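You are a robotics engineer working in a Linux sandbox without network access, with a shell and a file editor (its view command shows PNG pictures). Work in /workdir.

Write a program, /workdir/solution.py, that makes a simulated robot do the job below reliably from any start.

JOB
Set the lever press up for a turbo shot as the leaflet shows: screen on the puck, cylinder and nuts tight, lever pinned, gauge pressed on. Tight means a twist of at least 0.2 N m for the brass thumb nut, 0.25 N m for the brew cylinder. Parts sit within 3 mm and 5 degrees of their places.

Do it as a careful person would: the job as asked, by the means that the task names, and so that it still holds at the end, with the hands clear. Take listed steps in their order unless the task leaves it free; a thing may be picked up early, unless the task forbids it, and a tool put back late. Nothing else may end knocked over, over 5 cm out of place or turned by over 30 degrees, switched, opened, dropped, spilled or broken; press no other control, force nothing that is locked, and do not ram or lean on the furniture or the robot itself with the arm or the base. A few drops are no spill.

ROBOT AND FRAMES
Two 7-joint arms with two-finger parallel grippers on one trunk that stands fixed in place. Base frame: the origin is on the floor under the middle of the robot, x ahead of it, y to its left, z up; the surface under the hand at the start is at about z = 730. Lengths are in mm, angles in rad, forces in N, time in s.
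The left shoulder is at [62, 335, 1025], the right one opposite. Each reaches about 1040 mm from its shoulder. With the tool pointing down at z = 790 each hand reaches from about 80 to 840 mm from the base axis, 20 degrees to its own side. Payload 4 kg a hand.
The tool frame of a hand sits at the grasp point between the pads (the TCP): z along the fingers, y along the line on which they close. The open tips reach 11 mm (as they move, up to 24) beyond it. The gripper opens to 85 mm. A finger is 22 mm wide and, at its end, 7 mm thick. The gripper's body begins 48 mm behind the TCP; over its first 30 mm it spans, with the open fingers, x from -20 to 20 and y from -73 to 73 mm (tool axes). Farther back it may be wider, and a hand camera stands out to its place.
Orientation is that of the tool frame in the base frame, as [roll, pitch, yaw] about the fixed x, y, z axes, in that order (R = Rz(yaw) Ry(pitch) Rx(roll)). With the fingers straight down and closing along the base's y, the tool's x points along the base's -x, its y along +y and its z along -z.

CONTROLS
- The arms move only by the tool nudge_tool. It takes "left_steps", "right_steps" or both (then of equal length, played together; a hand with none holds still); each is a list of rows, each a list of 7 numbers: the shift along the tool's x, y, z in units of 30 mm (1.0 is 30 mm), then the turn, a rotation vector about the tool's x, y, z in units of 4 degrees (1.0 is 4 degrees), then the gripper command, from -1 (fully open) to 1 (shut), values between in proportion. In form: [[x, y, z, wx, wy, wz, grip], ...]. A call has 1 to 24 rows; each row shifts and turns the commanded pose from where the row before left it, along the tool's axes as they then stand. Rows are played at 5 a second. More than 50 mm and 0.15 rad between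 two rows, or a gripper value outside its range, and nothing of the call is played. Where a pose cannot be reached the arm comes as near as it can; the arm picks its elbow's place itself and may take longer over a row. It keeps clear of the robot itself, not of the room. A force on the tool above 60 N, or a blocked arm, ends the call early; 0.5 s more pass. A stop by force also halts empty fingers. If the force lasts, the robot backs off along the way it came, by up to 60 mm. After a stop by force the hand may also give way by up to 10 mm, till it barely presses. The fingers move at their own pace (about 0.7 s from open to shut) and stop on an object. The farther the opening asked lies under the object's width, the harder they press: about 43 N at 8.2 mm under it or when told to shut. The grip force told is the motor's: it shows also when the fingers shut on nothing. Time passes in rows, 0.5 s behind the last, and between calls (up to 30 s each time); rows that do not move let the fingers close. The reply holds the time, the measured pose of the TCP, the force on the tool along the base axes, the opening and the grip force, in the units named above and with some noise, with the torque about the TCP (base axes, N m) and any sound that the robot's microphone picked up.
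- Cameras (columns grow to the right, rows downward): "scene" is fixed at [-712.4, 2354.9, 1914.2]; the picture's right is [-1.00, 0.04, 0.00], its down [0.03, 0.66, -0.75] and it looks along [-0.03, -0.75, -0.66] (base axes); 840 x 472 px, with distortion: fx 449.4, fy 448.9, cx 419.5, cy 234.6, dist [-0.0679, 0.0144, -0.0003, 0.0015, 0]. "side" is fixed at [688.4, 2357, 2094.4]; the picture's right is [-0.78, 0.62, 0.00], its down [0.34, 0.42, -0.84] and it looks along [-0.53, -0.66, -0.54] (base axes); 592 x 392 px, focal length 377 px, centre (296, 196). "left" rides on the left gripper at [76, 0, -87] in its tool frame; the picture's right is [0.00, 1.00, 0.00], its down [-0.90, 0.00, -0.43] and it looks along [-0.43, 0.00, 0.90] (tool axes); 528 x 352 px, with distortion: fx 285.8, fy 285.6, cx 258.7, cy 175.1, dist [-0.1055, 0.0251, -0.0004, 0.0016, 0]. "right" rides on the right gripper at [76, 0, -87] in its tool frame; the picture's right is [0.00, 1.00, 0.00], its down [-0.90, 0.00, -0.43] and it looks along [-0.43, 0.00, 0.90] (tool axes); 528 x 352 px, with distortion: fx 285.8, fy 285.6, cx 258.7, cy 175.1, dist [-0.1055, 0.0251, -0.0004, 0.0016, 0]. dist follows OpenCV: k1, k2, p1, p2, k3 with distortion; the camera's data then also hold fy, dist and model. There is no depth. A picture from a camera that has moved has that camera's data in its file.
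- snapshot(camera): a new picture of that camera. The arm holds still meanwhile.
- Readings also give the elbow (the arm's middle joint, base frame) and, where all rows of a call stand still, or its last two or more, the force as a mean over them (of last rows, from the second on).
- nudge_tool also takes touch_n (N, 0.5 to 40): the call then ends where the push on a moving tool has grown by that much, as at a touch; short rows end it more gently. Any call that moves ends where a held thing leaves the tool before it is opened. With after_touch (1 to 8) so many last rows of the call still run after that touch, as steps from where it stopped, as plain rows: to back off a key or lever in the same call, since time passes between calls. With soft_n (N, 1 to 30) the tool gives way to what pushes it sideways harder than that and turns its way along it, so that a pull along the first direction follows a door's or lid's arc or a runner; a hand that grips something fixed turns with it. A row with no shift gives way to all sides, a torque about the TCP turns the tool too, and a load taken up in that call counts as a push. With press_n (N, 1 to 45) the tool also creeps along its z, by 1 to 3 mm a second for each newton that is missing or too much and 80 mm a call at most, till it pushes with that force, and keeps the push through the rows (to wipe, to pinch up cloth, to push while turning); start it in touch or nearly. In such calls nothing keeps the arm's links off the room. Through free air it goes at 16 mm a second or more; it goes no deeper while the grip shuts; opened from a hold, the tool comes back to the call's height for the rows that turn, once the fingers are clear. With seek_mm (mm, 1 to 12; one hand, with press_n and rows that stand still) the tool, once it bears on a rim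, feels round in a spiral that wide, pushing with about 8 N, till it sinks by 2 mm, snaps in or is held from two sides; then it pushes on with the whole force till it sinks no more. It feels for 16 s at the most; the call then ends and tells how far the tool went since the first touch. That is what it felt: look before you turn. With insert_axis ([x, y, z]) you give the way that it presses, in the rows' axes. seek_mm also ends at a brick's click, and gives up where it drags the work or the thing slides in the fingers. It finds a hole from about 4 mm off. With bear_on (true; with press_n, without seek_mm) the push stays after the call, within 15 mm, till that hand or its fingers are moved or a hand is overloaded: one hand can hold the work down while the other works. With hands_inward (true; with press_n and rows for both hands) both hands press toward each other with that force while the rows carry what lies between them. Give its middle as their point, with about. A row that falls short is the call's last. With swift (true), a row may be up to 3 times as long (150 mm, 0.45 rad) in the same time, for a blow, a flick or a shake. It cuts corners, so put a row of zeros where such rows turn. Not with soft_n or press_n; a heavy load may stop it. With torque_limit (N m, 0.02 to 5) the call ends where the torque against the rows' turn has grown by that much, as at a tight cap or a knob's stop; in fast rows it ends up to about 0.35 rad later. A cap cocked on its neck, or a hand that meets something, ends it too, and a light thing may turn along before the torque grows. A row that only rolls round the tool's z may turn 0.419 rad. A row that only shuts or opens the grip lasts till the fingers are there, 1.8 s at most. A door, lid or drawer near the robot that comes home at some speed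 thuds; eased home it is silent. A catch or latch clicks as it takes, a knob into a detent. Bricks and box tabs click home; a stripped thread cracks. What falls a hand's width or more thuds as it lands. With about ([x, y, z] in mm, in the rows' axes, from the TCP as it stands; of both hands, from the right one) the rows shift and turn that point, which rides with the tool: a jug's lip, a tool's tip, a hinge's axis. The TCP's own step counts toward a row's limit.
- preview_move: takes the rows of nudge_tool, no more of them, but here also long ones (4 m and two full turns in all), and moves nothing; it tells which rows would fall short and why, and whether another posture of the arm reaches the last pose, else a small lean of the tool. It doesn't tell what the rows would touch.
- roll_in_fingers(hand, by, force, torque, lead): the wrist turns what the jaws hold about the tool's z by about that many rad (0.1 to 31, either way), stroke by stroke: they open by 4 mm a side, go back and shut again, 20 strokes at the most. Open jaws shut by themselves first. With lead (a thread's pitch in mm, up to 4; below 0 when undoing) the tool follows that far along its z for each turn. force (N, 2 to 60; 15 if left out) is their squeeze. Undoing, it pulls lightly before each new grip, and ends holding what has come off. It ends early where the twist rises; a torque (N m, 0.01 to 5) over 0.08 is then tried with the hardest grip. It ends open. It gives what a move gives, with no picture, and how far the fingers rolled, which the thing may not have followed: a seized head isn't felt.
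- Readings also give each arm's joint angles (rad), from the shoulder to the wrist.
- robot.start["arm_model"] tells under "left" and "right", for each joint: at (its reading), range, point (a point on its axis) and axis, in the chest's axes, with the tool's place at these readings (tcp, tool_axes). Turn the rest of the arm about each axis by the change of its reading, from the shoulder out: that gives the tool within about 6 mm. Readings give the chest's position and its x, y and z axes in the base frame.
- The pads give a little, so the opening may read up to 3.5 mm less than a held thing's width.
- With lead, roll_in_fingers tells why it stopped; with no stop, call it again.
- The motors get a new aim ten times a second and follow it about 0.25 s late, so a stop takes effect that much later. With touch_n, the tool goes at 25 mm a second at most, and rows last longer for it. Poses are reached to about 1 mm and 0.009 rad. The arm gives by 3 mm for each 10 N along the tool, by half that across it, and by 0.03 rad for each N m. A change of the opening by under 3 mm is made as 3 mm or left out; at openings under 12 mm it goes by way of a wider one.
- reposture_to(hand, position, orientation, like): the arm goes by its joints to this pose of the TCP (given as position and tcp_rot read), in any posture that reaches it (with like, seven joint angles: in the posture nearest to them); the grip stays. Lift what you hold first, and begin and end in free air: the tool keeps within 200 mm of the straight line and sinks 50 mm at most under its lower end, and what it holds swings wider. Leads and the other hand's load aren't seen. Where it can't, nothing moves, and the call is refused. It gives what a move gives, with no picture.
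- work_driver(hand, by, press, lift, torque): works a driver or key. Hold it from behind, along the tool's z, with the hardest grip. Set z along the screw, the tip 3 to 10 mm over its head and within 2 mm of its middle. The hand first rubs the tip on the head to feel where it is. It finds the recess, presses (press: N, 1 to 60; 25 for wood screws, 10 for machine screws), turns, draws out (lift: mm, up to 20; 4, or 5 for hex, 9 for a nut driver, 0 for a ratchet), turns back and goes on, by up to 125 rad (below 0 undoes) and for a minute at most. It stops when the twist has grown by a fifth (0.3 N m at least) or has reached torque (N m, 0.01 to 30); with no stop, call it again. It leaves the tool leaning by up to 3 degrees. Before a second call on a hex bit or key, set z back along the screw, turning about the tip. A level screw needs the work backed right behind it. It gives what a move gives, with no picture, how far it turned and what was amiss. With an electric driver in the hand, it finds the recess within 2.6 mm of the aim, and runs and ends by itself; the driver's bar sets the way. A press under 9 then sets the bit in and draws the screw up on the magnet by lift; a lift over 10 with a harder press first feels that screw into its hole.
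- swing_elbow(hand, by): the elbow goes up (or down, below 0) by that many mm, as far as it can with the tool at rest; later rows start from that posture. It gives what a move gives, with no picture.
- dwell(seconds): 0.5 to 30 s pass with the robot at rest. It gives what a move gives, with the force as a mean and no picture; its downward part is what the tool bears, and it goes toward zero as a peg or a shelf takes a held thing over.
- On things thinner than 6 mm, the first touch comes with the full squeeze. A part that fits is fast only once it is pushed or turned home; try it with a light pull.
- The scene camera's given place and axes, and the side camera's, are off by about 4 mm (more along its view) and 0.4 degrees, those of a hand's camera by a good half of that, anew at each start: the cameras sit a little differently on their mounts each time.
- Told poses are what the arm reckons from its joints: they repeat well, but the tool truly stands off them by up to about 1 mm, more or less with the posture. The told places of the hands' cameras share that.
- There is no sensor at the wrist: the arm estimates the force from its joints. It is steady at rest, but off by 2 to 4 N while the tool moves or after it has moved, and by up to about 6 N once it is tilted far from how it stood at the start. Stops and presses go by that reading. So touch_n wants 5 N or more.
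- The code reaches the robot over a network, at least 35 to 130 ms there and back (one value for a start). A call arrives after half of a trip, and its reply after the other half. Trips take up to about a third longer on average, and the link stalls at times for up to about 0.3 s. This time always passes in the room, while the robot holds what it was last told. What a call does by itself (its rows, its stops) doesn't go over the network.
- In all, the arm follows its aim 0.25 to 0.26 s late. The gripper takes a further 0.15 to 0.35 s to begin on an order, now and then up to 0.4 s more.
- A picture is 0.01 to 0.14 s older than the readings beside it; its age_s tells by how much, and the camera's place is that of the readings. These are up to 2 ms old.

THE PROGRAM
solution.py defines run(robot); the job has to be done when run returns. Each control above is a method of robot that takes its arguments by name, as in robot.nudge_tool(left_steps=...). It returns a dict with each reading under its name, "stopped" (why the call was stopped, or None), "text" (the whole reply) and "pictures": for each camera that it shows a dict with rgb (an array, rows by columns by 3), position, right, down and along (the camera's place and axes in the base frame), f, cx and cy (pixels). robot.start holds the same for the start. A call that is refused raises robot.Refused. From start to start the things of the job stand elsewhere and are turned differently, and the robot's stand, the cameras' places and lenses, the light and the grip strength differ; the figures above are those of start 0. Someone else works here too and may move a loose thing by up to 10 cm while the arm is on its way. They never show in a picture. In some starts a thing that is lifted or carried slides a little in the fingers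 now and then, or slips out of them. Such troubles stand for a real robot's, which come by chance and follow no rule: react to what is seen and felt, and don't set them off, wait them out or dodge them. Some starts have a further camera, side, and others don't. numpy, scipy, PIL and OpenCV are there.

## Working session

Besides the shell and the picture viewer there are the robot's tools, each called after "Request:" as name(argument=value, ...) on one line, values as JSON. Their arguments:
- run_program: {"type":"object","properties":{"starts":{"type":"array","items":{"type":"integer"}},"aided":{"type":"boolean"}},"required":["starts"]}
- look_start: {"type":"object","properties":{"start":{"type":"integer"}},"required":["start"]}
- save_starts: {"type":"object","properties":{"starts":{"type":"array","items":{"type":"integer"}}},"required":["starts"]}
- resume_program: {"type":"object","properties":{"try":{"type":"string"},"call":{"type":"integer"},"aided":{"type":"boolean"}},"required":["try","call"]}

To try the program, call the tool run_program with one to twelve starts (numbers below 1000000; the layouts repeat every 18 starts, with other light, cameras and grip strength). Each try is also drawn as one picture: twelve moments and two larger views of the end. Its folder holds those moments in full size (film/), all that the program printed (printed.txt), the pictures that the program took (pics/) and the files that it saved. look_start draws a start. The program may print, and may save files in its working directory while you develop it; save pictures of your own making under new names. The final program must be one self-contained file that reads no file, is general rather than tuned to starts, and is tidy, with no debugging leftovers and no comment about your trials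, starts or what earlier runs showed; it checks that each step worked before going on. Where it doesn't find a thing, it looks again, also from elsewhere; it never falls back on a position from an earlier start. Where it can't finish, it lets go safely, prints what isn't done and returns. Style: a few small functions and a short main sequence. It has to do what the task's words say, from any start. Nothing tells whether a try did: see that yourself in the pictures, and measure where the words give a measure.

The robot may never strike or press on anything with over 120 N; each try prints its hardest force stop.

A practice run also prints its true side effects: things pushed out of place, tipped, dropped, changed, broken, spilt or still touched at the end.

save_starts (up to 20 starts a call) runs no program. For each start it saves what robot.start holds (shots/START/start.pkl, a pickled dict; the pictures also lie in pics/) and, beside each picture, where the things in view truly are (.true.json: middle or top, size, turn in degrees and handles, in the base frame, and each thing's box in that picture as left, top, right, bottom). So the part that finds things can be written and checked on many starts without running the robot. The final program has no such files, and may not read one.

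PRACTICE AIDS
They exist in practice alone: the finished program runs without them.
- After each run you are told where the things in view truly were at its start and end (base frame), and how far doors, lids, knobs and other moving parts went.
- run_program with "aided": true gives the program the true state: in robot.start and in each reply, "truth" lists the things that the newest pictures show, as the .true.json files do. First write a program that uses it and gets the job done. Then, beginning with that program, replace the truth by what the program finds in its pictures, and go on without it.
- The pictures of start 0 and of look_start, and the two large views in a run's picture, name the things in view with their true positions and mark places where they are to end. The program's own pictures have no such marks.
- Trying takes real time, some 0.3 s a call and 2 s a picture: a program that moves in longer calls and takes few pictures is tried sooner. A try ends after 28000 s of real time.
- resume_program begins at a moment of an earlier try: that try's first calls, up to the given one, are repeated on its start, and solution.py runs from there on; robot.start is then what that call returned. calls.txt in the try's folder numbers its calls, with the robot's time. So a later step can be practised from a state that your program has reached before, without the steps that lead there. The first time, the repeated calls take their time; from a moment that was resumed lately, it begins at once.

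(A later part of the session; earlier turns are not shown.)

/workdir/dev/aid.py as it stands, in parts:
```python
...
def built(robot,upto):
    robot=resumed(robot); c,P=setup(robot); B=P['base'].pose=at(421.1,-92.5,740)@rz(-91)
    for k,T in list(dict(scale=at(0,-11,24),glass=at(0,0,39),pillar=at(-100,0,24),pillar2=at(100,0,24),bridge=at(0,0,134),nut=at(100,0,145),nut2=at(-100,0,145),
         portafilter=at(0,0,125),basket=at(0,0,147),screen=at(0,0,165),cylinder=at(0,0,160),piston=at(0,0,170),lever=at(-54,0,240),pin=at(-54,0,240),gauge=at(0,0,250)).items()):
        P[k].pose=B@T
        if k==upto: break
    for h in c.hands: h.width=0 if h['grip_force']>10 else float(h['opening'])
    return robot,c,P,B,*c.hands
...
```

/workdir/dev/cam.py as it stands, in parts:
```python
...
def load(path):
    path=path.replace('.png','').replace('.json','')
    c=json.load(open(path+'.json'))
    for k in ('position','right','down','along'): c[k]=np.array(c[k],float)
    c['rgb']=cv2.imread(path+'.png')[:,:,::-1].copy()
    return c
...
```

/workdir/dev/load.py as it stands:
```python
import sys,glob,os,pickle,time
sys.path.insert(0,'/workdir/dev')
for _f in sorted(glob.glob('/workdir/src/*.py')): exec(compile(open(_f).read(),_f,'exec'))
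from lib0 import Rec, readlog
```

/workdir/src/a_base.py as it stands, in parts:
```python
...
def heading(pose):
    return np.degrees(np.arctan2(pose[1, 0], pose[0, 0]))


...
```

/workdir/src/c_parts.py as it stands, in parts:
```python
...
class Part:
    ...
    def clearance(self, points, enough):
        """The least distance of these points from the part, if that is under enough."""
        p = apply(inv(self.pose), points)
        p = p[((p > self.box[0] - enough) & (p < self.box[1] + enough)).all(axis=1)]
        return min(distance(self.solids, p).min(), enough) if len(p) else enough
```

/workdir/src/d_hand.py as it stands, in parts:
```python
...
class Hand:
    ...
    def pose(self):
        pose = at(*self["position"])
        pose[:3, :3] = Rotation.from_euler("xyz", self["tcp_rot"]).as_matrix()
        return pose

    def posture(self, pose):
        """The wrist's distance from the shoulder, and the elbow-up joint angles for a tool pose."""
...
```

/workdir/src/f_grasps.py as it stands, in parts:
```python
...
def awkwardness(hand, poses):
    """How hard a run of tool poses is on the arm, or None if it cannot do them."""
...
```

```bash
cd /workdir; cat src/a_base.py src/b_solid.py src/c_parts.py
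```

```text
import collections
import functools
import itertools

import cv2
import numpy as np
from scipy.spatial.transform import Rotation


# ---------------------------------------------------------------- poses (4 x 4, mm)

def at(x=0.0, y=0.0, z=0.0):
    pose = np.eye(4)
    pose[:3, 3] = x, y, z
    return pose


def spun(rotvec):
    pose = np.eye(4)
    pose[:3, :3] = cv2.Rodrigues(np.asarray(rotvec, float))[0]
    return pose


def rx(deg):
    return spun([np.radians(deg), 0, 0])


def ry(deg):
    return spun([0, np.radians(deg), 0])


def rz(deg):
    return spun([0, 0, np.radians(deg)])


def inv(pose):
    return np.linalg.inv(pose)


def apply(pose, points):
    return points @ pose[:3, :3].T + pose[:3, 3]


def unit(v):
    return v / np.maximum(np.linalg.norm(v, axis=-1, keepdims=True), 1e-9)


def rotvec(pose):
    return Rotation.from_matrix(pose[:3, :3]).as_rotvec()


def gap(a, b):
    """Distance (mm) and angle (degrees) between two poses."""
    return np.linalg.norm(a[:3, 3] - b[:3, 3]), np.degrees(np.linalg.norm(rotvec(inv(a) @ b)))


def between(a, b, share, extra_turns=0):
    """The pose part way from a to b, with whole turns about the vertical added."""
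    pose = rz(360 * extra_turns * share) @ a @ spun(rotvec(inv(a) @ b) * share)
    pose[:3, 3] = a[:3, 3] + share * (b[:3, 3] - a[:3, 3])
    return pose


def raised(pose, mm):
    return at(z=mm) @ pose


def heading(pose):
    return np.degrees(np.arctan2(pose[1, 0], pose[0, 0]))


def tilt(pose):
    return np.degrees(np.arccos(np.clip(pose[2, 2], -1, 1)))


# ---------------------------------------------------------------- solids

class Solid:
    """An upright prism over a rounded rectangle or a circle, perhaps bored or tapered."""

    def __init__(self, paint, half, corner, lo, hi, frame=None, bore=0.0, taper=0.0, edges="lsh"):
        self.paint, self.corner, self.lo, self.hi = paint, corner, lo, hi
        self.core = np.array(half, float) - corner
        self.frame = np.eye(4) if frame is None else frame
        self.local = inv(self.frame)
        self.bore, self.taper, self.edges = bore, taper, edges
        self.rim, self.outward = self.perimeter()

    def perimeter(self, spacing=2.5):
        points, normals = [], []
        arc = int(np.ceil(max(self.corner * np.pi / 2 / spacing, 3) - 0.3)) if self.corner else 0
        for quarter in range(4):
            turn = rz(90 * quarter)[:2, :2]
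            a, b = self.core if quarter % 2 == 0 else self.core[::-1]
            side = int(np.ceil(2 * b / spacing - 0.3))
            for share in (np.arange(side) + 0.5) / max(side, 1):
                points.append(turn @ [a + self.corner, b * (2 * share - 1)])
                normals.append(turn[:, 0])
            for angle in (np.arange(arc) + 0.5) / max(arc, 1) * np.pi / 2:
                normals.append(turn @ [np.cos(angle), np.sin(angle)])
                points.append(turn @ [a, b] + self.corner * normals[-1])
        return np.array(points), np.array(normals)

    def ring(self, z):
        flat = self.rim + self.outward * self.taper * (z - self.lo)
        return np.c_[flat, np.full(len(flat), z)]

    def distance(self, points):
        p = apply(self.local, points)
        u, v = np.abs(p[..., 0]) - self.core[0], np.abs(p[..., 1]) - self.core[1]
        across = np.hypot(np.maximum(u, 0), np.maximum(v, 0)) + np.minimum(np.maximum(u, v), 0)
        across -= self.corner + self.taper * (np.clip(p[..., 2], self.lo, self.hi) - self.lo)
        if self.bore:
            across = np.maximum(across, self.bore - np.hypot(p[..., 0], p[..., 1]))
        along = np.maximum(self.lo - p[..., 2], p[..., 2] - self.hi)
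        outside = np.hypot(np.maximum(across, 0), np.maximum(along, 0))
        return outside + np.minimum(np.maximum(across, along), 0)

    def outline(self, eye):
        """Points and directions of the low rim (l), sides (s), high rim (h) and bore, seen from eye."""
        eye = apply(self.local, eye)
        around = np.c_[-self.outward[:, 1], self.outward[:, 0], np.zeros(len(self.rim))]
        points, tangents = [np.zeros((0, 3))], [np.zeros((0, 3))]
        for mark, z in (("l", self.lo), ("h", self.hi)):
            if mark in self.edges:
                points.append(self.ring(z))
                tangents.append(around)
            if self.bore and mark.upper() in self.edges:
                some = slice(None, None, 1 if self.bore > 10 else 2)
                points.append(np.c_[self.outward * self.bore, np.full(len(around), z)][some])
                tangents.append(around[some])
        if "s" in self.edges:
            count = int(np.ceil((self.hi - self.lo) / 2.5 - 0.3)) or 1
            z = self.lo + (self.hi - self.lo) * (np.arange(count) + 0.5) / count
            radius = self.corner + self.taper * (z - self.lo)
            radius_at_eye = self.corner + self.taper * (eye[2] - self.lo)
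            for signs, turn in itertools.product(((1, 1), (1, -1), (-1, 1), (-1, -1)), (1, -1)):
                to_eye = eye[:2] - self.core * signs
                cosine = radius_at_eye / max(np.linalg.norm(to_eye), 1e-6)
                angle = np.arctan2(to_eye[1], to_eye[0]) + turn * np.arccos(np.clip(cosine, -1, 1))
                normal = np.array([np.cos(angle), np.sin(angle)])
                if abs(cosine) < 0.95 and (normal * signs >= 0).all():
                    points.append(np.c_[self.core * signs + radius[:, None] * normal, z])
                    tangents.append(np.tile([*(normal * self.taper), 1], (count, 1)))
        return apply(self.frame, np.vstack(points)), np.vstack(tangents) @ self.frame[:3, :3].T

    def skin(self, spacing):
        """Evenly spread points of the surface, with their normals."""
        step = max(1, round(spacing / 2.5))
        rings = max(1, round((self.hi - self.lo) / spacing))
        walls = [self.lo + (self.hi - self.lo) * (i + 0.5) / rings for i in range(rings)]
        sideways = np.c_[self.outward, np.zeros(len(self.rim))]
        points = [self.ring(z)[i % step::step] for i, z in enumerate(walls)]
        normals = [sideways[i % step::step] for i in range(rings)]
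        for z, up in ((self.lo, -1), (self.hi, 1)):
            half = self.core + self.corner + self.taper * (z - self.lo)
            counts = np.maximum(np.round(2 * half / spacing), 1).astype(int)
            axes = [h * ((np.arange(n) + 0.5) / n * 2 - 1) for h, n in zip(half, counts)]
            grid = np.array([(x, y, z) for x in axes[0] for y in axes[1]])
            grid = grid[self.distance(apply(self.frame, grid)) < 1e-6]
            points.append(grid)
            normals.append(np.tile([0, 0, up], (len(grid), 1)))
        return apply(self.frame, np.vstack(points)), np.vstack(normals) @ self.frame[:3, :3].T


def disc(paint, radius, lo, hi, frame=None, **more):
    return Solid(paint, (radius, radius), radius, lo, hi, frame, **more)


def block(paint, xs, ys, zs, corner=0.0, **more):
    half = (xs[1] - xs[0]) / 2, (ys[1] - ys[0]) / 2
    return Solid(paint, half, corner, *zs, at(sum(xs) / 2, sum(ys) / 2), **more)


def distance(solids, points):
    return np.min([solid.distance(points) for solid in solids], axis=0)


SIGHT_STEPS = np.geomspace(0.8, 170, 34)


def hidden(solids, points, eye):
    """Which points have one of the solids between them and the eye."""
    way = eye - points
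    steps = np.minimum(SIGHT_STEPS, 0.8 * np.linalg.norm(way, axis=1, keepdims=True))
    probes = points[:, None] + unit(way)[:, None] * steps[..., None]
    return (distance(solids, probes) < -0.08).any(axis=1)


# ---------------------------------------------------------------- the parts
# Every part's frame has x to the right, y to the back and z up, as it sits in the finished press.

ALONG_X, ALONG_Y = ry(90), rx(-90)
SIDES = (-1, 1)
ROD_X, ROD_TOP, POST_X, HINGE_Z = 100, 163, -54, 106

SHAPES = {
    "base": [block("black", (-120, 120), (-78.5, 61.5), (7, 24), 12)]
    + [disc("steel", 3.7, 24, ROD_TOP, at(ROD_X * k), edges="sh") for k in SIDES],
    "scale": [block("steel", (-29, 29), (-50, 50), (0, 13.6), 7.3),
              block("grey", (-27, 27), (-22.9, 47.5), (13.6, 15), 5, edges="h"),
              block("black", (-25, 25), (-44.2, -28.2), (13.6, 13.8), edges="h")],
    "glass": [disc("glass", 22, 0, 20, taper=0.25, edges="ls"),
              disc("glass", 27, 20, 62, taper=-0.07, edges="sh")],
    "pillar": [disc("walnut", 10.7, 0, 110, bore=4.5, edges="lshLH")],
    "bridge": [disc("red", 42.7, 0, 12, bore=31.25, edges="lshH"),
               block("red", (POST_X - 7.7, POST_X + 7.7), (-6.25, 6.25), (12, 101), edges="s"),
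               disc("red", 7.3, -6.25, 6.25, at(POST_X, 0, HINGE_Z) @ ALONG_Y, bore=3.5, edges="lshLH")]
    + [block("red", sorted((35 * k, 94 * k)), (-10.8, 10.8), (0, 12), edges="lh") for k in SIDES]
    + [disc("red", 11.9, 0, 12, at(ROD_X * k), bore=4.55, edges="lshH") for k in SIDES]
    + [block("red", sorted((6.7 * k, 12.9 * k)), (-41, -36), (12, 22.6), edges="sh") for k in SIDES],
    "nut": [disc("brass", 13.5, 0, 14, bore=4.1, edges="lshLH")],
    "portafilter": [disc("steel", 30, 0, 20, bore=27, edges="ls"), disc("steel", 34, 20, 23, bore=27),
                    disc("steel", 31.5, 23, 44, bore=27.5, edges="shH"),
                    block("steel", (-5, 5), (-55, -31), (26, 36), edges="lh"),
                    disc("black", 10.5, -107, -55, at(z=31) @ ALONG_Y),
                    disc("orange", 10.5, -141, -109, at(z=31) @ ALONG_Y)],
    "basket": [disc("steel", 27, 0, 22, edges="ls"), disc("steel", 29.7, 22, 23.5, bore=25.6, edges="lshH")],
    "screen": [disc("grey", 24.5, 0, 2)],
    "cylinder": [disc("steel", 34.5, 0, 12), disc("black", 28.6, 12, 56, bore=22.7, edges="lshH")],
    "piston": [disc("cream", 21.8, 0, 14), disc("steel", 7.8, 14, 51.4, edges="s"),
               disc("steel", 15.3, 51.4, 59.2), disc("steel", 5, 59.2, 86, edges="sh")],
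    "lever": [block("steel", (85, 99), (-11, 11), (-7, 7)), disc("walnut", 10.8, 99, 201, ALONG_X)]
    + [block("steel", (6, 85), sorted((7.7 * k, 11 * k)), (-7, 7), edges="lh") for k in SIDES]
    + [disc("steel", 7.3, *sorted((7.7 * k, 11 * k)), ALONG_Y, bore=3.3, edges="lshLH") for k in SIDES],
    "pin": [disc("brass", 7.8, -21, -7, ALONG_Y), disc("steel", 2.9, -7, 21, ALONG_Y, edges="sh")],
    "gauge": [disc("brass", 8.75, 0, 9, edges="ls"), disc("steel", 19.5, 9, 22)],
    "board": [block("wood", (-420, 420), (-160, 160), (-10, 0), 12, edges="h")],
    "leaflet": [Solid("paper", (260, 40), 0, 0, 330, rx(-31) @ at(0, 40), edges="")],
}


class Part:
    def __init__(self, kind, pose=None):
        self.kind, self.pose, self.solids = kind, pose, SHAPES[kind]
        self.points = np.vstack([solid.skin(5)[0] for solid in self.solids])
        self.box = self.points.min(axis=0) - 3, self.points.max(axis=0) + 3

    def clearance(self, points, enough):
        """The least distance of these points from the part, if that is under enough."""
        p = apply(inv(self.pose), points)
        p = p[((p > self.box[0] - enough) & (p < self.box[1] + enough)).all(axis=1)]
        return min(distance(self.solids, p).min(), enough) if len(p) else enough
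```

```bash
cd /workdir; cat src/d_hand.py src/e_cell.py
```

```text
# ---------------------------------------------------------------- the arms

DOWN = ry(180)
TABLE_Z = 730


class Trouble(Exception):
    """A step did not work out."""


def tip(width):
    """How far the fingertips reach beyond the TCP."""
    return np.interp(width, [0, 15, 30, 45, 58, 72, 85], [23.9, 24.2, 23.5, 21.7, 19.2, 15.4, 10.6])


def fingers(width):
    end, y, solids = tip(width), width / 2, []
    for k in SIDES:
        solids += [block("hand", (-11, 11), sorted((k * y, k * (y + 7))), (end - 38, end)),
                   block("hand", (-8, 8), sorted((k * (y + 7), k * (y + 14))), (end - 38, end - 4)),
                   block("hand", (-19.5, 19.5), sorted((k * (y + 2), k * (y + 31))), (end - 62, end - 35))]
    return solids


WRIST = [block("hand", (-21, 21), (-73, 73), (-95, -48)), disc("hand", 42, -150, -88),
         block("hand", (-59, -30), (-18, 18), (-124, -78)), block("hand", (30, 102), (-18, 18), (-138, -76)),
         block("hand", (33, 77), (-52, 52), (-164, -136)), disc("hand", 52, -350, -150)]
WRIST_POINTS = np.vstack([solid.skin(10 if solid.lo > -200 else 20)[0] for solid in WRIST])


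@functools.cache
def finger_points(width):
    return np.vstack([solid.skin(5)[0] for solid in fingers(width)])


def signed_angle(a, b, axis):
    return np.arctan2(np.cross(a, b) @ axis, a @ b)


class Hand:
    """One arm: its readings, the pose it was last sent to, and what it holds."""

    def __init__(self, robot, side):
        self.robot, self.side, self.sign = robot, side, 1 if side == "left" else -1
        self.reading = robot.start
        model = robot.start["arm_model"][side]
        joints = np.array(model["point"])
        self.shoulder = np.array([*joints[0, :2], joints[1, 2]]) + robot.start["chest position"]
        self.links = np.linalg.norm(np.diff([*joints[1::2], model["tcp"]], axis=0), axis=1)
        self.aim, self.width = self.pose, 85.0
        self.load = self.hold = None

    def __getitem__(self, name):
        return np.array(self.reading[f"{self.side}_{name}"])

    @property
    def pose(self):
        pose = at(*self["position"])
        pose[:3, :3] = Rotation.from_euler("xyz", self["tcp_rot"]).as_matrix()
        return pose

    def posture(self, pose):
        """The wrist's distance from the shoulder, and the elbow-up joint angles for a tool pose."""
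        upper, fore, last = self.links
        wrist = pose[:3, 3] - last * pose[:3, 2] - self.shoulder
        span = np.linalg.norm(wrist)
        d = np.clip(span, abs(upper - fore) + 1, upper + fore - 1)
        turn = np.arctan2(wrist[1], wrist[0])
        lift = np.arccos(wrist[2] / span) - np.arccos((upper**2 + d**2 - fore**2) / (2 * upper * d))
        bend = np.pi - np.arccos((upper**2 + fore**2 - d**2) / (2 * upper * fore))
        arm = spun([0, 0, turn]) @ spun([0, lift + bend, 0])
        hinge = unit(np.cross(arm[:3, 2], pose[:3, 2]))
        return span, np.array([-self.sign * turn, lift, 0, bend,
                               self.sign * signed_angle(arm[:3, 1], hinge, arm[:3, 2]),
                               np.arccos(np.clip(arm[:3, 2] @ pose[:3, 2], -1, 1)),
                               self.sign * signed_angle(-hinge, pose[:3, 1], pose[:3, 2])])

    def ease(self, pose):
        """How comfortably the arm reaches a pose: 1 or more is easy, below 0 is out of reach."""
        span, q = self.posture(pose)
        return min((722 - span) / 40, (span - 258) / 40, (1.98 - q[5]) / 0.2, (q[5] - 0.2) / 0.2,
                   (2.95 - abs(q[6])) / 0.5, (2.2 - abs(q[4])) / 0.4, (2.4 - abs(q[0])) / 0.4)

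    def call(self, control, **arguments):
        self.reading = getattr(self.robot, control)(**arguments)
        return self.reading["stopped"]

    def follow(self, poses, widths=None, **options):
        """Sends the tool through the poses, a row each; returns why it was stopped, or None."""
        steps = list(zip(poses, widths or [self.width] * len(poses)))
        for first in range(0, len(steps), 24):
            rows = []
            for pose, self.width in steps[first:first + 24]:
                step, self.aim = inv(self.aim) @ pose, pose
                rows.append([*map(float, step[:3, 3] / 30), *map(float, np.degrees(rotvec(step)) / 4),
                             float(np.clip(1 - 2 * self.width / 85, -1, 1))])
            stopped = self.call("nudge_tool", **{f"{self.side}_steps": rows}, **options)
            led = stopped or "press_n" in options or "soft_n" in options or gap(self.aim, self.pose)[0] > 12
            self.aim = between(self.aim, self.pose, 1 if led else 0.5)
            if stopped:
                return stopped
        return None

    def slide(self, goal, pace=25, **options):
        return self.follow(line(self.aim, goal, pace), **options)

    def grip(self, width):
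        self.follow([self.aim], [width])
        return float(self["opening"])

    def reposture(self, pose):
        self.call("reposture_to", hand=self.side, position=pose[:3, 3].tolist(),
                  orientation=Rotation.from_matrix(pose[:3, :3]).as_euler("xyz").tolist(),
                  like=self.posture(pose)[1].tolist())
        self.aim = self.pose

    def route(self, a, b, pace):
        """The straight way between two poses on which the wrist stays within its range, or None."""
        for extra_turns in (0, 1, -1):
            poses = line(a, b, pace, extra_turns)
            rolls = [self.posture(pose)[1][6] for pose in [a] + poses]
            if np.abs(np.diff(rolls)).max() < 1:
                return poses if min(map(self.ease, poses)) >= min(self.ease(a), self.ease(b), 0) - 1e-6 else None
        return None


def line(a, b, pace, extra_turns=0):
    """Poses from a to b, at most pace mm and 8 degrees apart."""
    turned = rotvec(b @ inv(a))
    degrees = np.degrees(np.linalg.norm(turned + [0, 0, 2 * np.pi * extra_turns]))
    if extra_turns:
        degrees += np.degrees(np.linalg.norm(turned[:2]))
    count = int(max(gap(a, b)[0] / pace, degrees / 8)) + 1
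    return [between(a, b, (i + 1) / count, extra_turns) for i in range(count)]


# ---------------------------------------------------------------- moving among the parts

class Cell:
    """The robot's two hands and all that is known of the things around them."""

    def __init__(self, robot):
        self.robot = robot
        self.hands = [Hand(robot, "left"), Hand(robot, "right")]
        self.parts = []

    def other(self, hand):
        return self.hands[hand is self.hands[0]]

    def clearance(self, hand, poses, width=None, ignore=(), load=None, enough=25.0):
        """The room left around the hand, and a load given as (part, hold), at these tool poses."""
        own = [finger_points(round(float(hand["opening"]) if width is None else width)), WRIST_POINTS]
        if load:
            own.append(apply(load[1], load[0].points))
        own = np.vstack(own)
        points = np.vstack([apply(pose, own) for pose in poses])
        room = min(points[:, 2].min() - TABLE_Z, enough)
        other = self.other(hand)
        near = apply(inv(other.pose), points)
        near = near[np.hypot(near[:, 0], near[:, 1]) < 140]
        if len(near):
            room = min(room, distance(WRIST + fingers(float(other["opening"])), near).min() - 3)
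        points = points[points[:, 2] < TABLE_Z + 340]
        for part in self.parts:
            if part.pose is not None and part is not hand.load and part not in ignore:
                room = min(room, part.clearance(points, enough))
        return room

    def way(self, hand, goal, pace):
        """A way to the goal that keeps clear of everything, low where it can be."""
        start, load = hand.aim, hand.load and (hand.load, hand.hold)
        rooms = [self.clearance(hand, [pose], load=load) for pose in (start, goal)]
        if rooms[1] < 0.5:
            raise Trouble(f"the {hand.side} hand has no room at its goal")
        need = min(15, min(rooms) - 1.5)
        random = np.random.default_rng(0)
        detours = [[start, goal]]
        for rise in range(0, 330, 40):
            z = max(start[2, 3], goal[2, 3]) + rise
            detours.append([start, raised(start, z - start[2, 3]), raised(goal, z - goal[2, 3]), goal])
        for _ in range(60):
            z = max(start[2, 3], goal[2, 3]) + random.uniform(0, 250)
            middle = at(*random.uniform((300, -250), (520, 250)) + [0, 150 * hand.sign], z)
            middle = middle @ rz(random.uniform(0, 360)) @ DOWN
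            ends = [raised(pose, (z - pose[2, 3]) * random.uniform(0, 1)) for pose in (start, goal)]
            detours.append([start, ends[0], middle, ends[1], goal])
        for corners in detours:
            if min(map(hand.ease, corners[1:-1]), default=0) < 0:
                continue
            legs = [hand.route(a, b, pace) for a, b in itertools.pairwise(corners) if max(gap(a, b)) > 1e-3]
            if all(legs):
                checks = [between(a, b, share) for a, b in itertools.pairwise(sum(legs, [start]))
                          for share in (0.5, 1)]
                if all(self.clearance(hand, checks[i::4] or [goal], load=load) >= need for i in range(4)):
                    return sum((leg + leg[-1:] for leg in legs), [])[:-1]
        raise Trouble(f"the {hand.side} hand finds no free way")

    def travel(self, hand, goal):
        stopped = hand.follow(self.way(hand, goal, 32 if hand.load else 45))
        if stopped or gap(hand.pose, goal)[0] > 5:
            raise Trouble(f"the {hand.side} hand did not arrive ({stopped})")

    def park(self, hand):
        self.travel(hand, at(330, 560 * hand.sign, 1080) @ rz(180) @ DOWN)
```

```bash
cd /workdir; cat src/f_grasps.py dev/aid.py solution.py
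```

```text
# ---------------------------------------------------------------- choosing a hand and a grasp

Grasp = collections.namedtuple("Grasp", "pose width opening cost")
Plan = collections.namedtuple("Plan", "cost hand grasp taken placed")

SPINS = [rz(angle) for angle in range(0, 360, 15)]
ALIKE = {"pillar": SPINS + [at(z=110) @ rx(180) @ spin for spin in SPINS],
         "nut": SPINS + [at(z=14) @ rx(180) @ spin for spin in SPINS],
         "screen": SPINS + [at(z=2) @ rx(180) @ spin for spin in SPINS],
         "glass": SPINS, "basket": SPINS, "cylinder": SPINS, "piston": SPINS,
         "pin": [ry(angle) for angle in range(0, 360, 15)], "lever": [at(), rx(180)]}


def grasps(point, depth, width, turns=(0,), leans=(0,), spare=14, cost=0.0):
    """Grasps with the fingertips some way past a point, leaning about the line on which they close."""
    return [Grasp(at(*point) @ rz(turn) @ ry(lean) @ DOWN @ at(z=depth - tip(width)),
                  width, min(width + spare, 85), cost + abs(lean) / 60)
            for turn in turns for lean in leans]


LEANS, ACROSS = (0, 15, -15, 30, -30), (90, -90)
GRASPS = {
    "scale": grasps((0, 0, 12), 8, 58, ACROSS, LEANS),
    "glass": grasps((0, 0, 40), 18, 53, leans=LEANS),
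    "pillar": grasps((0, 0, 96), 18, 21, leans=LEANS, spare=16),
    "bridge": grasps((POST_X, 0, 98), 18, 16, ACROSS, LEANS, spare=16),
    "nut": grasps((0, 0, 7), 5, 27.5),
    "portafilter": grasps((0, -68, 31), 16, 21, ACROSS, LEANS),
    "basket": grasps((0, 0, 22), 9, 59.3, spare=12),
    "screen": grasps((0, 0, 1), 4, 49, spare=12),
    "cylinder": grasps((0, 0, 48), 16, 57.4, spare=12),
    "piston": grasps((0, 0, 76), 15, 10, spare=16),
    "lever": grasps((90, 0, 0), 9, 22, (0, 180), LEANS),
    "pin": grasps((0, -18, 0), 6, 15.6, ACROSS, (0,)),
    "gauge": grasps((0, 0, 16), 9, 39, range(0, 360, 15)),
}


def awkwardness(hand, poses):
    """How hard a run of tool poses is on the arm, or None if it cannot do them."""
    if max(tilt(pose @ DOWN) for pose in poses) > 100:
        return None
    ease = min(map(hand.ease, poses))
    rolls = np.array([hand.posture(pose)[1][6] for pose in poses])
    if ease < 0 or np.abs(np.diff(rolls)).max() > 2:
        return None
    return 2 * max(1 - ease, 0) + 0.15 * abs(rolls.mean()) + tilt(poses[0] @ DOWN) / 90


def best_pose(cell, hand, part, grasp, choices, limit, **room):
    """Of several runs of poses for a part, the one that suits this hand and grasp best, with its cost."""
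    runs = [[pose @ grasp.pose for pose in poses] for poses in choices]
    runs = [[*poses, poses[0] @ at(z=-30)] for poses in runs]
    rated = [(awkwardness(hand, poses), i) for i, poses in enumerate(runs)]
    best = limit, None
    for cost, i in sorted(pair for pair in rated if pair[0] is not None):
        if cost >= best[0]:
            break
        floor = TABLE_Z + 0.5
        clear = cell.clearance(hand, runs[i], grasp.opening, ignore=[part], enough=8, **room)
        if clear > 0.5 and cost + (8 - clear) / 3 < best[0]:
            best = cost + (8 - clear) / 3, choices[i][0]
    return best


def choose(cell, part, places, hands=None, styles=None):
    """The best way to take a part and bring it through its places, of which the last-reached comes first."""
    alike = ALIKE.get(part.kind, [at()])
    best = Plan(np.inf, None, None, None, None)
    for grasp in sorted(styles or GRASPS[part.kind], key=lambda grasp: grasp.cost):
        for hand in hands or cell.hands:
            cost = grasp.cost
            extra, taken = best_pose(cell, hand, part, grasp, [[part.pose @ s] for s in alike], best.cost - cost)
            if taken is not None:
                choices = [[place @ s for place in places] for s in alike]
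                more, placed = best_pose(cell, hand, part, grasp, choices, best.cost - cost - extra)
                if placed is not None:
                    best = Plan(cost + extra + more, hand, grasp, taken, placed)
    return best if best.hand else None
from load import *
NAMES={'press base':'base','slim scale':'scale','shot glass':'glass','walnut pillar':'pillar','red press bridge':'bridge','press portafilter':'portafilter','tamped basket':'basket','small puck screen':'screen','press piston':'piston','press lever':'lever','hinge pin':'pin','brass thumb nut':'nut','brew cylinder':'cylinder','pressure gauge':'gauge','press parts board':'board'}
CENTRE={'base':(0,-8.5,81.5),'scale':(0,0,7.5),'glass':(0,0,31),'pillar':(0,0,55),'bridge':(0,0,56.6),'portafilter':(0,-54,22),'basket':(0,0,11.75),'screen':(0,0,1),'piston':(0,0,43),'lever':(98,0,0),'pin':(0,0,0),'nut':(0,0,7),'cylinder':(0,0,28),'gauge':(0,0,11),'board':(0,0,6)}
def truth_pose(x):
    k=NAMES[x['name']]; return k,at(*x['centre'])@rz(x['yaw'])@at(*-np.array(CENTRE[k],float))
CAM=at(76,0,-87); CAM[:3,:3]=np.array([[0,1,0],[-.902,0,-.4317],[-.4317,0,.902]]).T
u,_,vt=np.linalg.svd(CAM[:3,:3]);CAM[:3,:3]=u@vt
def lookat(tgt,az,el,dist,roll=0):
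    C=at(*tgt)@rz(az)@ry(90+el)@rz(90+roll)@at(z=-dist)
    return C@inv(CAM)
def say(h,tag=''):
    r=h.reading
    print('%s|%s t=%.0f p=%s F=%s T=%s w=%.1f g=%.0f stop=%s'%(tag,h.side[0],r['t'],h['position'],h['force'].round(1),h['ft_torque'],h['opening'],h['grip_force'],r['stopped']),extra(r))
def extra(r):
    keys=('t:','left_','right_','chest','truth')
    return ' / '.join(l for l in r['text'].split('\n') if l.strip() and not l.startswith(keys))[:400]
import json
def setup(robot,start=35):
    c=Cell(robot);P={}
    T={}
    for f in glob.glob(f'/workdir/shots/{start}/pics/*.true.json'):
        for x in json.load(open(f))['things']: T[(x['name'],tuple(x['centre']))]=x
    for x in sorted(T.values(),key=lambda x:-x['centre'][1]):
        k,pose=truth_pose(x)
        if k=='board': pose[2,3]=740
        p=Part(k,pose);c.parts.append(p);P[k if k not in P else k+'2']=p
    return c,P
def G(x,y,z,w,yaw,lean=0): return at(x,y,z)@rz(yaw)@ry(lean)@DOWN@at(z=-tip(w))
def pick(c,h,p,g,w,up=40,margin=16,squeeze=None):
    T=p.pose@g
    h.grip(min(85,w+margin)); c.travel(h,T@at(z=-up)); h.slide(T,12); h.grip(0 if squeeze is None else w-squeeze); say(h,'grip '+p.kind)
    h.load,h.hold=p,inv(g); h.slide(raised(T,up+10),15); say(h,'lifted')
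def release(c,h,w,up=40,margin=12):
    p=h.load;p.pose=h.pose@h.hold;h.load=None
    h.grip(min(85,w+margin));say(h,'open');h.slide(h.aim@at(z=-up),15)
def snap(h,*names):
    r=h.robot.snapshot(camera=h.side)
    for x in r.get('truth',[]):
        if NAMES.get(x['name']) in names: print('   truth',x['name'],x['centre'],x['yaw'],x['tilt'],x['foot_top_z'])
def extra(r):
    keys=('t:','left_','right_','chest','truth','left joints','right joints')
    return ' / '.join(l for l in r['text'].split('\n') if l.strip() and not l.startswith(keys))[:500]
def resumed(robot,start=35):
    r=Rec(robot)
    if 'arm_model' not in r.start:
        r.start=dict(r.start); r.start['arm_model']=pickle.load(open(f'/workdir/shots/{start}/start.pkl','rb'))['arm_model']
    return r
def say(h,tag=''):
    r=h.reading;s=r['stopped']
    print('%s|%s t=%.0f p=%s yaw=%.0f F=%s T=%s w=%.1f g=%.0f %s'%(tag,h.side[0],r['t'],h['position'].round(1),heading(h.pose),h['force'].round(1),h['ft_torque'],h['opening'],h['grip_force'],'STOP '+s[8:90] if s else ''),extra(r).replace(s or '@@','')[:300])
def built(robot,upto):
    robot=resumed(robot); c,P=setup(robot); B=P['base'].pose=at(421.1,-92.5,740)@rz(-91)
    for k,T in list(dict(scale=at(0,-11,24),glass=at(0,0,39),pillar=at(-100,0,24),pillar2=at(100,0,24),bridge=at(0,0,134),nut=at(100,0,145),nut2=at(-100,0,145),
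         portafilter=at(0,0,125),basket=at(0,0,147),screen=at(0,0,165),cylinder=at(0,0,160),piston=at(0,0,170),lever=at(-54,0,240),pin=at(-54,0,240),gauge=at(0,0,250)).items()):
        P[k].pose=B@T
        if k==upto: break
    for h in c.hands: h.width=0 if h['grip_force']>10 else float(h['opening'])
    return robot,c,P,B,*c.hands
def snap(h,*names,near=None):
    r=h.robot.snapshot(camera=h.side)
    for x in r.get('truth',[]):
        if NAMES.get(x['name']) in names and (NAMES[x['name']] not in('nut','pillar') or np.linalg.norm(np.array(x['centre'][:2])-h['position'][:2])<40): print('   truth',x['name'],x['centre'],x['yaw'],x['tilt'],x['foot_top_z'])
def put(c,h,T,w,up=25,out=40,deep=4,kind=(),margin=12):
    c.travel(h,raised(T,up)); snap(h); h.slide(raised(T,min(up,8)),10); h.slide(raised(T,-deep),2,touch_n=6); say(h,'down dz=%.1f'%(h.pose[2,3]-T[2,3])); k=h.load.kind; release(c,h,w,out,margin); snap(h,k,*kind)
def strokes(h,T,half,w,n,lead,limit,zmin):
    z=0
    for i in range(n):
        M=T@at(z=min(z,zmin))
        a=h.aim;back=line(a,M@rz(-half),99) ; 
        cur=np.degrees(rotvec(inv(M)@a)[2]); k=int(abs(-half-cur)/23)+1
        back=[M@rz(cur+(-half-cur)*(j+1)/k) for j in range(k)]
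        h.follow([a]+back+back[-1:],[w+8]*(k+1)+[0])
        k=int(2*half/15)
        st=h.follow([T@at(z=min(z+lead*2*half/360*(j+1)/k,zmin)+(1.5 if i<2 else 0))@rz(-half+2*half*(j+1)/k) for j in range(k)],torque_limit=limit);say(h,'turn%d'%i)
        z+=lead*(np.degrees(rotvec(inv(M)@h.pose)[2])+half)/360
        if st and z>2: return True
def sync(h):
    r=h.robot.snapshot(camera=h.side);p=h.load;E=h.pose@h.hold
    xs=[x for x in r['truth'] if NAMES.get(x['name'])==p.kind]
    e=apply(E,np.array(CENTRE[p.kind],float));x=min(xs,key=lambda x:np.linalg.norm(x['centre']-e))
    d=x['centre']-e;print('   sync',p.kind,d,x['tilt'],x['yaw'])
    if np.linalg.norm(d)>25: raise Trouble('dropped')
    if np.linalg.norm(d)>2: h.hold=inv(h.pose)@at(*d)@E
def put(c,h,T,w,up=25,out=40,deep=4,kind=(),margin=12):
    c.travel(h,raised(T,up)); H=h.hold; sync(h); T=T@H@inv(h.hold); h.slide(raised(T,min(up,8)),10); h.slide(raised(T,-deep),2,touch_n=6); say(h,'down dz=%.1f'%(h.pose[2,3]-T[2,3])); k=h.load.kind; release(c,h,w,out,margin); snap(h,k,*kind)
def refresh(h,p):
    r=h.robot.snapshot(camera='scene');e=apply(p.pose,np.array(CENTRE[p.kind],float))
    xs=[x for x in r['truth'] if NAMES.get(x['name'])==p.kind]
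    if not xs: return False
    x=min(xs,key=lambda x:np.linalg.norm(x['centre']-e))
    if np.linalg.norm(x['centre']-e)>2.5: print('   MOVED',p.kind,x['centre']-e); p.pose=at(*(x['centre']-e))@p.pose; return True
def pick(c,h,p,g,w,up=40,margin=16,squeeze=None):
  for _ in range(3):
    h.grip(min(85,w+margin))
    for _ in range(3):
        T=p.pose@g; c.travel(h,T@at(z=-up))
        if not refresh(h,p): break
    h.slide(T,12); h.grip(0 if squeeze is None else w-squeeze); say(h,'grip '+p.kind)
    h.load,h.hold=p,inv(g); h.slide(raised(T,up+10),15); say(h,'lifted')
    if h['opening']>5: return
    h.load=None
def rolled(h,T): return np.degrees(rotvec(inv(T)@h.aim)[2])
def strokes(h,T,half,w,n,lead,limit,zmin):
    z=0
    for i in range(n):
        M=T@at(z=min(z,zmin)); cur=rolled(h,M); k=int(abs(-half-cur)/23.5)+1
        a=h.aim;ps=[a@at(z=-.05*j) for j in (1,2,3)]+[a@rz((-half-cur)*(j+1)/k) for j in range(k)]+[M@rz(-half)@at(z=-.05*j) for j in (2,1,0)]
        h.follow(ps,[w+8]*(k+3)+[0]*3)
        k=int(2*half/23.5)+1;a=h.aim@at(z=1 if i<2 else .05)
        st=h.follow([a]+[a@rz(2*half*(j+1)/k) for j in range(k)],torque_limit=limit);say(h,'turn%d %.1f'%(i,z));print([ (x['centre'],x['yaw']) for x in h.reading.get('truth',[]) if x['name'] in('brass thumb nut','brew cylinder','press base') and x['centre'][2]>800])
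        z+=lead*(rolled(h,M)+half)/360
        if st and z>zmin-2: return True
def tr(h,*names): print('   ',[(NAMES[x['name']],x['centre'],x['yaw'],x['tilt'],x['foot_top_z']) for x in h.reading.get('truth',[]) if NAMES.get(x['name']) in names])
def fetch(c,p,places,hands=None,styles=None,up=40):
    t=time.time();pl=choose(c,p,places,hands,styles);h=pl.hand;g=pl.grasp
    print('plan',p.kind,h.side,'%.2f'%pl.cost,'%.1fs'%(time.time()-t),heading(inv(places[0])@pl.placed@g.pose@DOWN))
    p.pose=pl.taken
    pick(c,h,p,g.pose,g.width,up,g.opening-g.width)
    return h,pl.placed@g.pose
import sys; sys.path.insert(0,'/workdir/dev')
from aid import *
def run(robot):
    robot,c,P,B,L,R=built(robot,'bridge');c.park(L)
    h,T=fetch(c,P['portafilter'],[B@at(0,0,123)],[R]);put(c,h,T,21,up=35,deep=8)
    zp=123
    h,T=fetch(c,P['basket'],[B@at(0,0,zp+44-12)],[R]);put(c,h,T,59.4,up=25,deep=8,margin=8)
    P['basket'].pose=B@at(0,0,zp+22)
    h,T=fetch(c,P['screen'],[B@at(0,0,zp+44+7)],[R]);snap(h,'screen');put(c,h,T,49,up=25,deep=8,margin=8,kind=['basket'])
    P['screen'].pose=B@at(0,0,zp+40)
    h,T=fetch(c,P['cylinder'],[B@at(0,0,zp+36)@rz(a) for a in (0,-30,30)],[R],up=50)
    T=raised(T,10);c.travel(h,raised(T,15));sync(h);h.slide(raised(T,3),5)
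    h.follow([h.aim]*3,press_n=6,seek_mm=3); say(h,'seek'); snap(h,'cylinder')
    T[:3,3]=h.pose[:3,3]
    strokes(h,T,32,58,3,2,.3,8); snap(h,'cylinder','portafilter')
```

```bash
cd /workdir; sed -i 's/(span - 258) \/ 40, (1.98 - q\[5\]) \/ 0.2, (q\[5\] - 0.2) \/ 0.2,/(span - 246) \/ 30, (1.98 - q[5]) \/ 0.2, (q[5] - 0.08) \/ 0.15,/' src/d_hand.py; sed -i '/floor = TABLE_Z + 0.5/d' src/f_grasps.py; grep -n "span - 2" src/d_hand.py; cat dev/load.py dev/lib0.py dev/geo.py dev/mont.py; sed -n 60,80p runs/014_start71/calls.txt | cut -c1-150
```

```text
83:        return min((722 - span) / 40, (span - 246) / 30, (1.98 - q[5]) / 0.2, (q[5] - 0.08) / 0.15,
import sys,glob,os,pickle,time
sys.path.insert(0,'/workdir/dev')
for _f in sorted(glob.glob('/workdir/src/*.py')): exec(compile(open(_f).read(),_f,'exec'))
from lib0 import Rec, readlog
import numpy as np, cv2, pickle, os, sys
from scipy.spatial.transform import Rotation as Rot
def rpy(r): return Rot.from_euler('xyz',r).as_matrix()
DOWN=np.array([[-1.,0,0],[0,1,0],[0,0,-1]])
def Rz(d): return Rot.from_euler('z',d,degrees=True).as_matrix()
def Ry(d): return Rot.from_euler('y',d,degrees=True).as_matrix()
def Rx(d): return Rot.from_euler('x',d,degrees=True).as_matrix()
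class B:
    def __init__(s,robot):
        s.r=robot; s.last=robot.start; s.g={'left':-1,'right':-1}; s.n=0
    def pose(s,h): return np.array(s.last[h+'_position'],float), rpy(s.last[h+'_tcp_rot'])
    def rows(s,h,p,R,step=40,ang=0.14):
        p0,R0=s.pose(h)
        rv=Rot.from_matrix(R0.T@R).as_rotvec()
        n=max(1,int(np.ceil(max(np.linalg.norm(p-p0)/step,np.linalg.norm(rv)/ang))))
        out=[];Rc=R0
        for i in range(n):
            out.append([*(Rc.T@(p-p0)/n/30),*(rv/n/np.radians(4)),s.g[h]])
            Rc=Rc@Rot.from_rotvec(rv/n).as_matrix()
        return [[float(v) for v in r] for r in out]
    def go(s,h,p,R,step=40,**k):
        rows=s.rows(h,np.array(p,float),R,step)
        for i in range(0,len(rows),24):
            s.last=s.r.nudge_tool(**{h+'_steps':rows[i:i+24]},**k)
            if s.last['stopped']: print('stopped',s.last['stopped']);break
        return s.last
    def snap(s,h,name):
        s.shot=s.r.snapshot(camera=h)
        pic=s.shot['pictures'][h]
        return pic
    def lookR(s,target,dirv,dist,up):
        # camera looks along dirv at target, with image-down along -up
        a=np.array(dirv,float);a/=np.linalg.norm(a)
        d=-np.array(up,float);d-=a*(d@a);d/=np.linalg.norm(d)
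        r=np.cross(d,a)
        C=np.array([[0,1,0],[-.902,0,-.4317],[-.4317,0,.902]]).T
        R=np.array([r,d,a]).T@C.T
        u,_,vt=np.linalg.svd(R);R=u@vt
        return np.array(target)-a*dist-R@np.array([76,0,-87.]),R
class Rec:
    """records every call of the robot to log.pkl"""
    def __init__(s,robot):
        s._r=robot; s.start=robot.start; s.Refused=robot.Refused; s.f=open('log.pkl','wb'); pickle.dump(('start',{},robot.start),s.f)
    def __getattr__(s,n):
        def f(**k):
            r=getattr(s._r,n)(**k); pickle.dump((n,k,r),s.f); s.f.flush(); return r
        return f
def readlog(d):
    f=open(d+'/log.pkl','rb');L=[]
    while True:
        try: L.append(pickle.load(f))
        except EOFError: return L
np.set_printoptions(precision=2,suppress=True,linewidth=200)
import sys,pickle; sys.path.insert(0,"/workdir/dev")
from arm0 import *
exec(open('/workdir/src/b_solid.py').read())
from scipy.optimize import least_squares
def P(r,h):
    T=at(*r[h+'_position']); T[:3,:3]=Rotation.from_euler('xyz',r[h+'_tcp_rot']).as_matrix(); return T
def D6(d):
    T=spun(np.radians(d[3:6])); T[:3,3]=d[:3]; return T
u,_,vt=np.linalg.svd(CAM[:3,:3]);CAM[:3,:3]=u@vt
class V:
    def __init__(s,pic,tool=None,h=None,name=''):
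        s.pic=pic;s.rgb=pic['rgb'];s.h=h;s.name=name
        if tool is None:
            C=at(*pic['position']);C[:3,:3]=np.array([pic['right'],pic['down'],pic['along']]).T
            u,_,vt=np.linalg.svd(C[:3,:3]);C[:3,:3]=u@vt; tool=C@inv(CAM)
        s.tool=tool; s.mount=CAM.copy()
        f=cv2.GaussianBlur(s.rgb.astype(np.float32),(0,0),0.6)
        s.f=f@np.array([[.58,.58,.58],[1.0,-1.0,0],[.55,.55,-1.1]],np.float32).T
    @property
    def cam(s): return s.tool@s.mount
    def proj(s,Pw,cam=None):
        Q=apply(inv(s.cam if cam is None else cam),Pw); x=Q[...,0]/Q[...,2];y=Q[...,1]/Q[...,2]
        k1,k2,p1,p2,k3=s.pic['dist'];r=x*x+y*y;g=1+r*(k1+r*(k2+r*k3))
        return np.stack([s.pic['f']*(x*g+2*p1*x*y+p2*(r+2*x*x))+s.pic['cx'],s.pic['fy']*(y*g+p1*(r+2*y*y)+2*p2*x*y)+s.pic['cy']],-1)
    def ray(s,uv):
        K=np.array([[s.pic['f'],0,s.pic['cx']],[0,s.pic['fy'],s.pic['cy']],[0,0,1]])
        n=cv2.undistortPointsIter(np.array(uv,float).reshape(-1,1,2),K,np.array(s.pic['dist']),None,None,(3,50,1e-9)).reshape(-1,2)
        return unit(np.c_[n,np.ones(len(n))]@s.cam[:3,:3].T)
    def onplane(s,uv,T):
        d=s.ray(uv);c=s.cam[:3,3];t=((T[:3,3]-c)@T[:3,2])/(d@T[:3,2]); return apply(inv(T),c+d*t[:,None])
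def rect(v,T,xs,ys,sc=5):
    x=np.arange(xs[0],xs[1],1/sc);y=np.arange(ys[1],ys[0],-1/sc)
    X,Y=np.meshgrid(x,y);uv=v.proj(apply(T,np.stack([X,Y,0*X],-1))).astype(np.float32)
    im=cv2.remap(v.rgb[:,:,::-1].copy(),uv[...,0],uv[...,1],cv2.INTER_CUBIC)
    for gx in range(int(np.ceil(xs[0]/10))*10,xs[1],10):
        u=int((gx-xs[0])*sc);cv2.line(im,(u,0),(u,8),(0,255,255),1);cv2.putText(im,str(gx),(u-10,20),0,.35,(0,255,255),1)
        for gy in range(int(np.ceil(ys[0]/10))*10,ys[1],10): cv2.circle(im,(u,int((ys[1]-gy)*sc)),1,(0,255,0),-1)
    for gy in range(int(np.ceil(ys[0]/10))*10,ys[1],10):
        u=int((ys[1]-gy)*sc);cv2.putText(im,str(gy),(2,u+4),0,.35,(0,255,255),1)
    return im
def views(run,told=False):
    out={};L=readlog(run)
    for i,(n,k,r) in enumerate(L):
        if n!='snapshot': last=r
        else:
            h=k['camera'];v=V(r['pictures'][h],P(last,h),h,str(i));v.read=last;v.truth=r.get('truth');out[i]=v
    return out
def tile(ims,cols):
    h=max(i.shape[0] for i in ims);w=max(i.shape[1] for i in ims)
    W=np.zeros((h*((len(ims)+cols-1)//cols),w*cols,3),np.uint8)
    for i,im in enumerate(ims): W[i//cols*h:i//cols*h+im.shape[0],i%cols*w:i%cols*w+im.shape[1]]=im
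    return W
import sys,cv2,numpy as np
# mont.py out cols scale [rot] files
a=sys.argv[1:]
out,cols,sc=a[0],int(a[1]),float(a[2]);fs=a[3:]
rot=False
if fs[0]=='rot':rot=True;fs=fs[1:]
ims=[]
for f in fs:
    im=cv2.imread(f)
    if rot: im=im[::-1,::-1].copy()
    im=cv2.resize(im,None,fx=sc,fy=sc,interpolation=cv2.INTER_CUBIC if sc>=1 else cv2.INTER_AREA)
    cv2.putText(im,f.split('/')[-1][:-4],(3,14),0,0.5,(0,255,255),1)
    ims.append(im)
h=max(i.shape[0] for i in ims);w=max(i.shape[1] for i in ims)
W=np.zeros((h*((len(ims)+cols-1)//cols),w*cols,3),np.uint8)
for i,im in enumerate(ims): W[i//cols*h:i//cols*h+im.shape[0],i%cols*w:i%cols*w+im.shape[1]]=im
cv2.imwrite(out,W)
60 105.6 s nudge_tool
61 109.0 s nudge_tool
62 109.1 s snapshot
63 114.5 s nudge_tool
64 115.9 s nudge_tool
65 117.0 s nudge_tool
66 118.4 s nudge_tool
67 118.5 s snapshot
68 119.4 s nudge_tool
69 122.3 s nudge_tool
70 122.4 s snapshot
71 123.8 s nudge_tool
72 125.6 s nudge_tool
73 127.0 s nudge_tool
74 132.1 s nudge_tool
75 132.2 s snapshot
76 133.6 s nudge_tool
77 138.9 s nudge_tool
78 139.0 s snapshot
79 142.8 s nudge_tool
80 146.3 s nudge_tool
```

View /workdir/start0/pics/000_right.png

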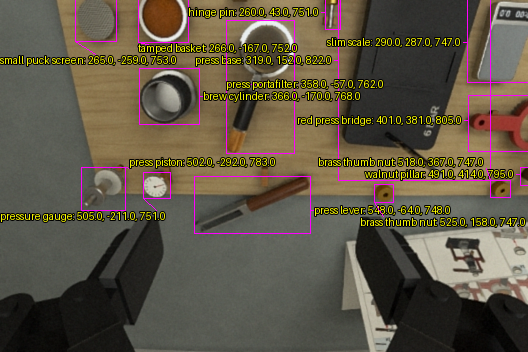

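Request:
resume_program(try="014_start71", call=67, aided=true)

```text
start 71: the program crashed; ended at 139 s after 14 calls; force stops 0; side effects: none; picture: runs/018_start71/film.png
truly, at the start (base frame, mm): press base middle [413.0, -92.0, 822.0], turned -91.0 degrees; slim scale middle [276.0, -29.0, 747.0], turned -30.0 degrees; shot glass middle [335.0, 234.0, 771.0], turned -43.0 degrees; walnut pillar middle [524.0, 281.0, 795.0], turned -91.0 degrees; walnut pillar middle [523.0, 219.0, 795.0], turned -91.0 degrees; red press bridge middle [432.0, 188.0, 805.0], turned -91.0 degrees; press portafilter middle [335.0, -265.0, 762.0], turned -91.0 degrees; tamped basket middle [290.0, -359.0, 752.0], turned -91.0 degrees; small puck screen middle [288.0, -451.0, 753.0], turned -91.0 degrees; press piston middle [388.0, -459.0, 783.0], turned -91.0 degrees; press lever middle [518.0, -308.0, 759.0], turned -91.0 degrees; hinge pin middle [226.0, 126.0, 738.0], turned -179.0 degrees; brass thumb nut middle [338.0, 114.0, 747.0], turned -30.0 degrees; brass thumb nut middle [557.0, -7.0, 747.0], turned -170.0 degrees; brew cylinder middle [390.0, -363.0, 768.0], turned -91.0 degrees; pressure gauge middle [324.0, -522.0, 742.0], turned -157.0 degrees
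truly, at the end (base frame, mm): press base middle [413.0, -92.0, 822.0], turned -91.0 degrees; slim scale middle [410.0, -93.0, 775.0], turned -91.0 degrees; shot glass middle [418.0, -90.0, 814.0], turned -44.0 degrees; walnut pillar middle [423.0, 8.0, 819.0], turned -91.0 degrees; walnut pillar middle [418.0, -192.0, 819.0], turned -91.0 degrees; red press bridge middle [420.0, -93.0, 931.0], turned -91.0 degrees; press portafilter middle [367.0, -91.0, 886.0], turned -91.0 degrees; tamped basket middle [290.0, -359.0, 752.0], turned -91.0 degrees; small puck screen middle [288.0, -451.0, 753.0], turned -91.0 degrees; press piston middle [388.0, -459.0, 783.0], turned -91.0 degrees; press lever middle [518.0, -308.0, 759.0], turned -91.0 degrees; hinge pin middle [226.0, 126.0, 738.0], turned -179.0 degrees; brass thumb nut middle [338.0, 114.0, 747.0], turned -30.0 degrees; brass thumb nut middle [557.0, -7.0, 747.0], turned -170.0 degrees; brew cylinder middle [390.0, -363.0, 768.0], turned -91.0 degrees; pressure gauge middle [324.0, -522.0, 742.0], turned -157.0 degrees
plan portafilter right 0.25 0.0s -90.0
grip portafilter|r t=129 p=[ 320.8 -264.6  779. ] yaw=-1 F=[ 0.4 -1.6  0.8] T=[ 0.23 -0.05  0.04] w=21.1 g=40  
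lifted|r t=130 p=[ 322.1 -264.2  829.1] yaw=-1 F=[ 0.5  0.  -2.5] T=[-0.03  0.28 -0.14] w=21.1 g=39  
   sync portafilter [ 0.55 -0.39 -0.52] 0 -91.0
down dz=1.0|r t=137 p=[353.2 -91.1 902.9] yaw=-1 F=[ 0.3 -0.2 -0.9] T=[-0.05  0.16 -0.1 ] w=21.1 g=40 STOP in row 7 (right hand): the force on the tool changed by as much as was asked; the  
open|r t=138 p=[353.4 -91.  903. ] yaw=-1 F=[0.6 0.  1.4] T=[-0.05  0.1  -0.08] w=32.6 g=0  
   truth press portafilter [367.0, -91.0, 886.0] -91.0 0 [863.0, 908.0]
Traceback (most recent call last):
  File "solution.py", line 7, in run
    h,T=fetch(c,P['basket'],[B@at(0,0,zp+44-12)],[R]);put(c,h,T,59.4,up=25,deep=8,margin=8)
        ~~~~~^^^^^^^^^^^^^^^^^^^^^^^^^^^^^^^^^^^^^^^^
  File "/workdir/dev/aid.py", line 115, in fetch
    t=time.time();pl=choose(c,p,places,hands,styles);h=pl.hand;g=pl.grasp
                                                       ^^^^^^^
AttributeError: 'NoneType' object has no attribute 'hand'
```

```bash
cd /workdir; cat > /tmp/t1.py <<'E'
import sys; sys.path.insert(0,'/workdir/dev')
from aid import *
class F: pass
r=F(); r.start=pickle.load(open('/workdir/shots/71/start.pkl','rb')); r.Refused=Exception
import os; os.chdir('/tmp')
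robot,c,P,B,L,R=built(r,'portafilter')
P['portafilter'].pose=B@at(0,0,123)
p=P['basket'];g=GRASPS['basket'][0]
for s in SPINS[::2]:
    T=p.pose@s@g.pose; T2=B@at(0,0,123+32)@s@g.pose
    print(heading(T).round(),awkwardness(R,[T,T@at(z=-30)]),R.posture(T)[0].round(),c.clearance(R,[T],g.opening,ignore=[p]),'|',awkwardness(R,[T2,T2@at(z=-30)]),c.clearance(R,[T2],g.opening,ignore=[p]))
E
python3 /tmp/t1.py
```

```text
89.0 None 239.0 4.970550111655598 | 0.14579277926859252 7.675406025290238
119.0 None 239.0 9.664998263208886 | 0.22433259560833738 7.675406025290267
149.0 None 239.0 25.0 | 0.30287241194808223 -1.1581894564474524
179.0 None 239.0 20.080258196999186 | 0.7524047296599116 -3.8125
-151.0 None 239.0 25.0 | None -1.1581894564474453
-121.0 None 239.0 8.011220994526454 | 1.3769444766422365 7.675406025290242
-91.0 None 239.0 4.970550111655598 | 0.3254461377426241 7.675406025290238
-61.0 None 239.0 9.664998263208886 | 0.24690632140287921 7.675406025290267
-31.0 None 239.0 25.0 | 0.1683665050631345 -1.1581894564474453
-1.0 None 239.0 20.080258196999186 | 0.0898266887233896 -3.812500000000057
29.0 None 239.0 25.0 | 0.011286872383644755 -1.1581894564474453
59.0 None 239.0 8.011220994526475 | 0.06725296292884765 7.675406025290249
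```

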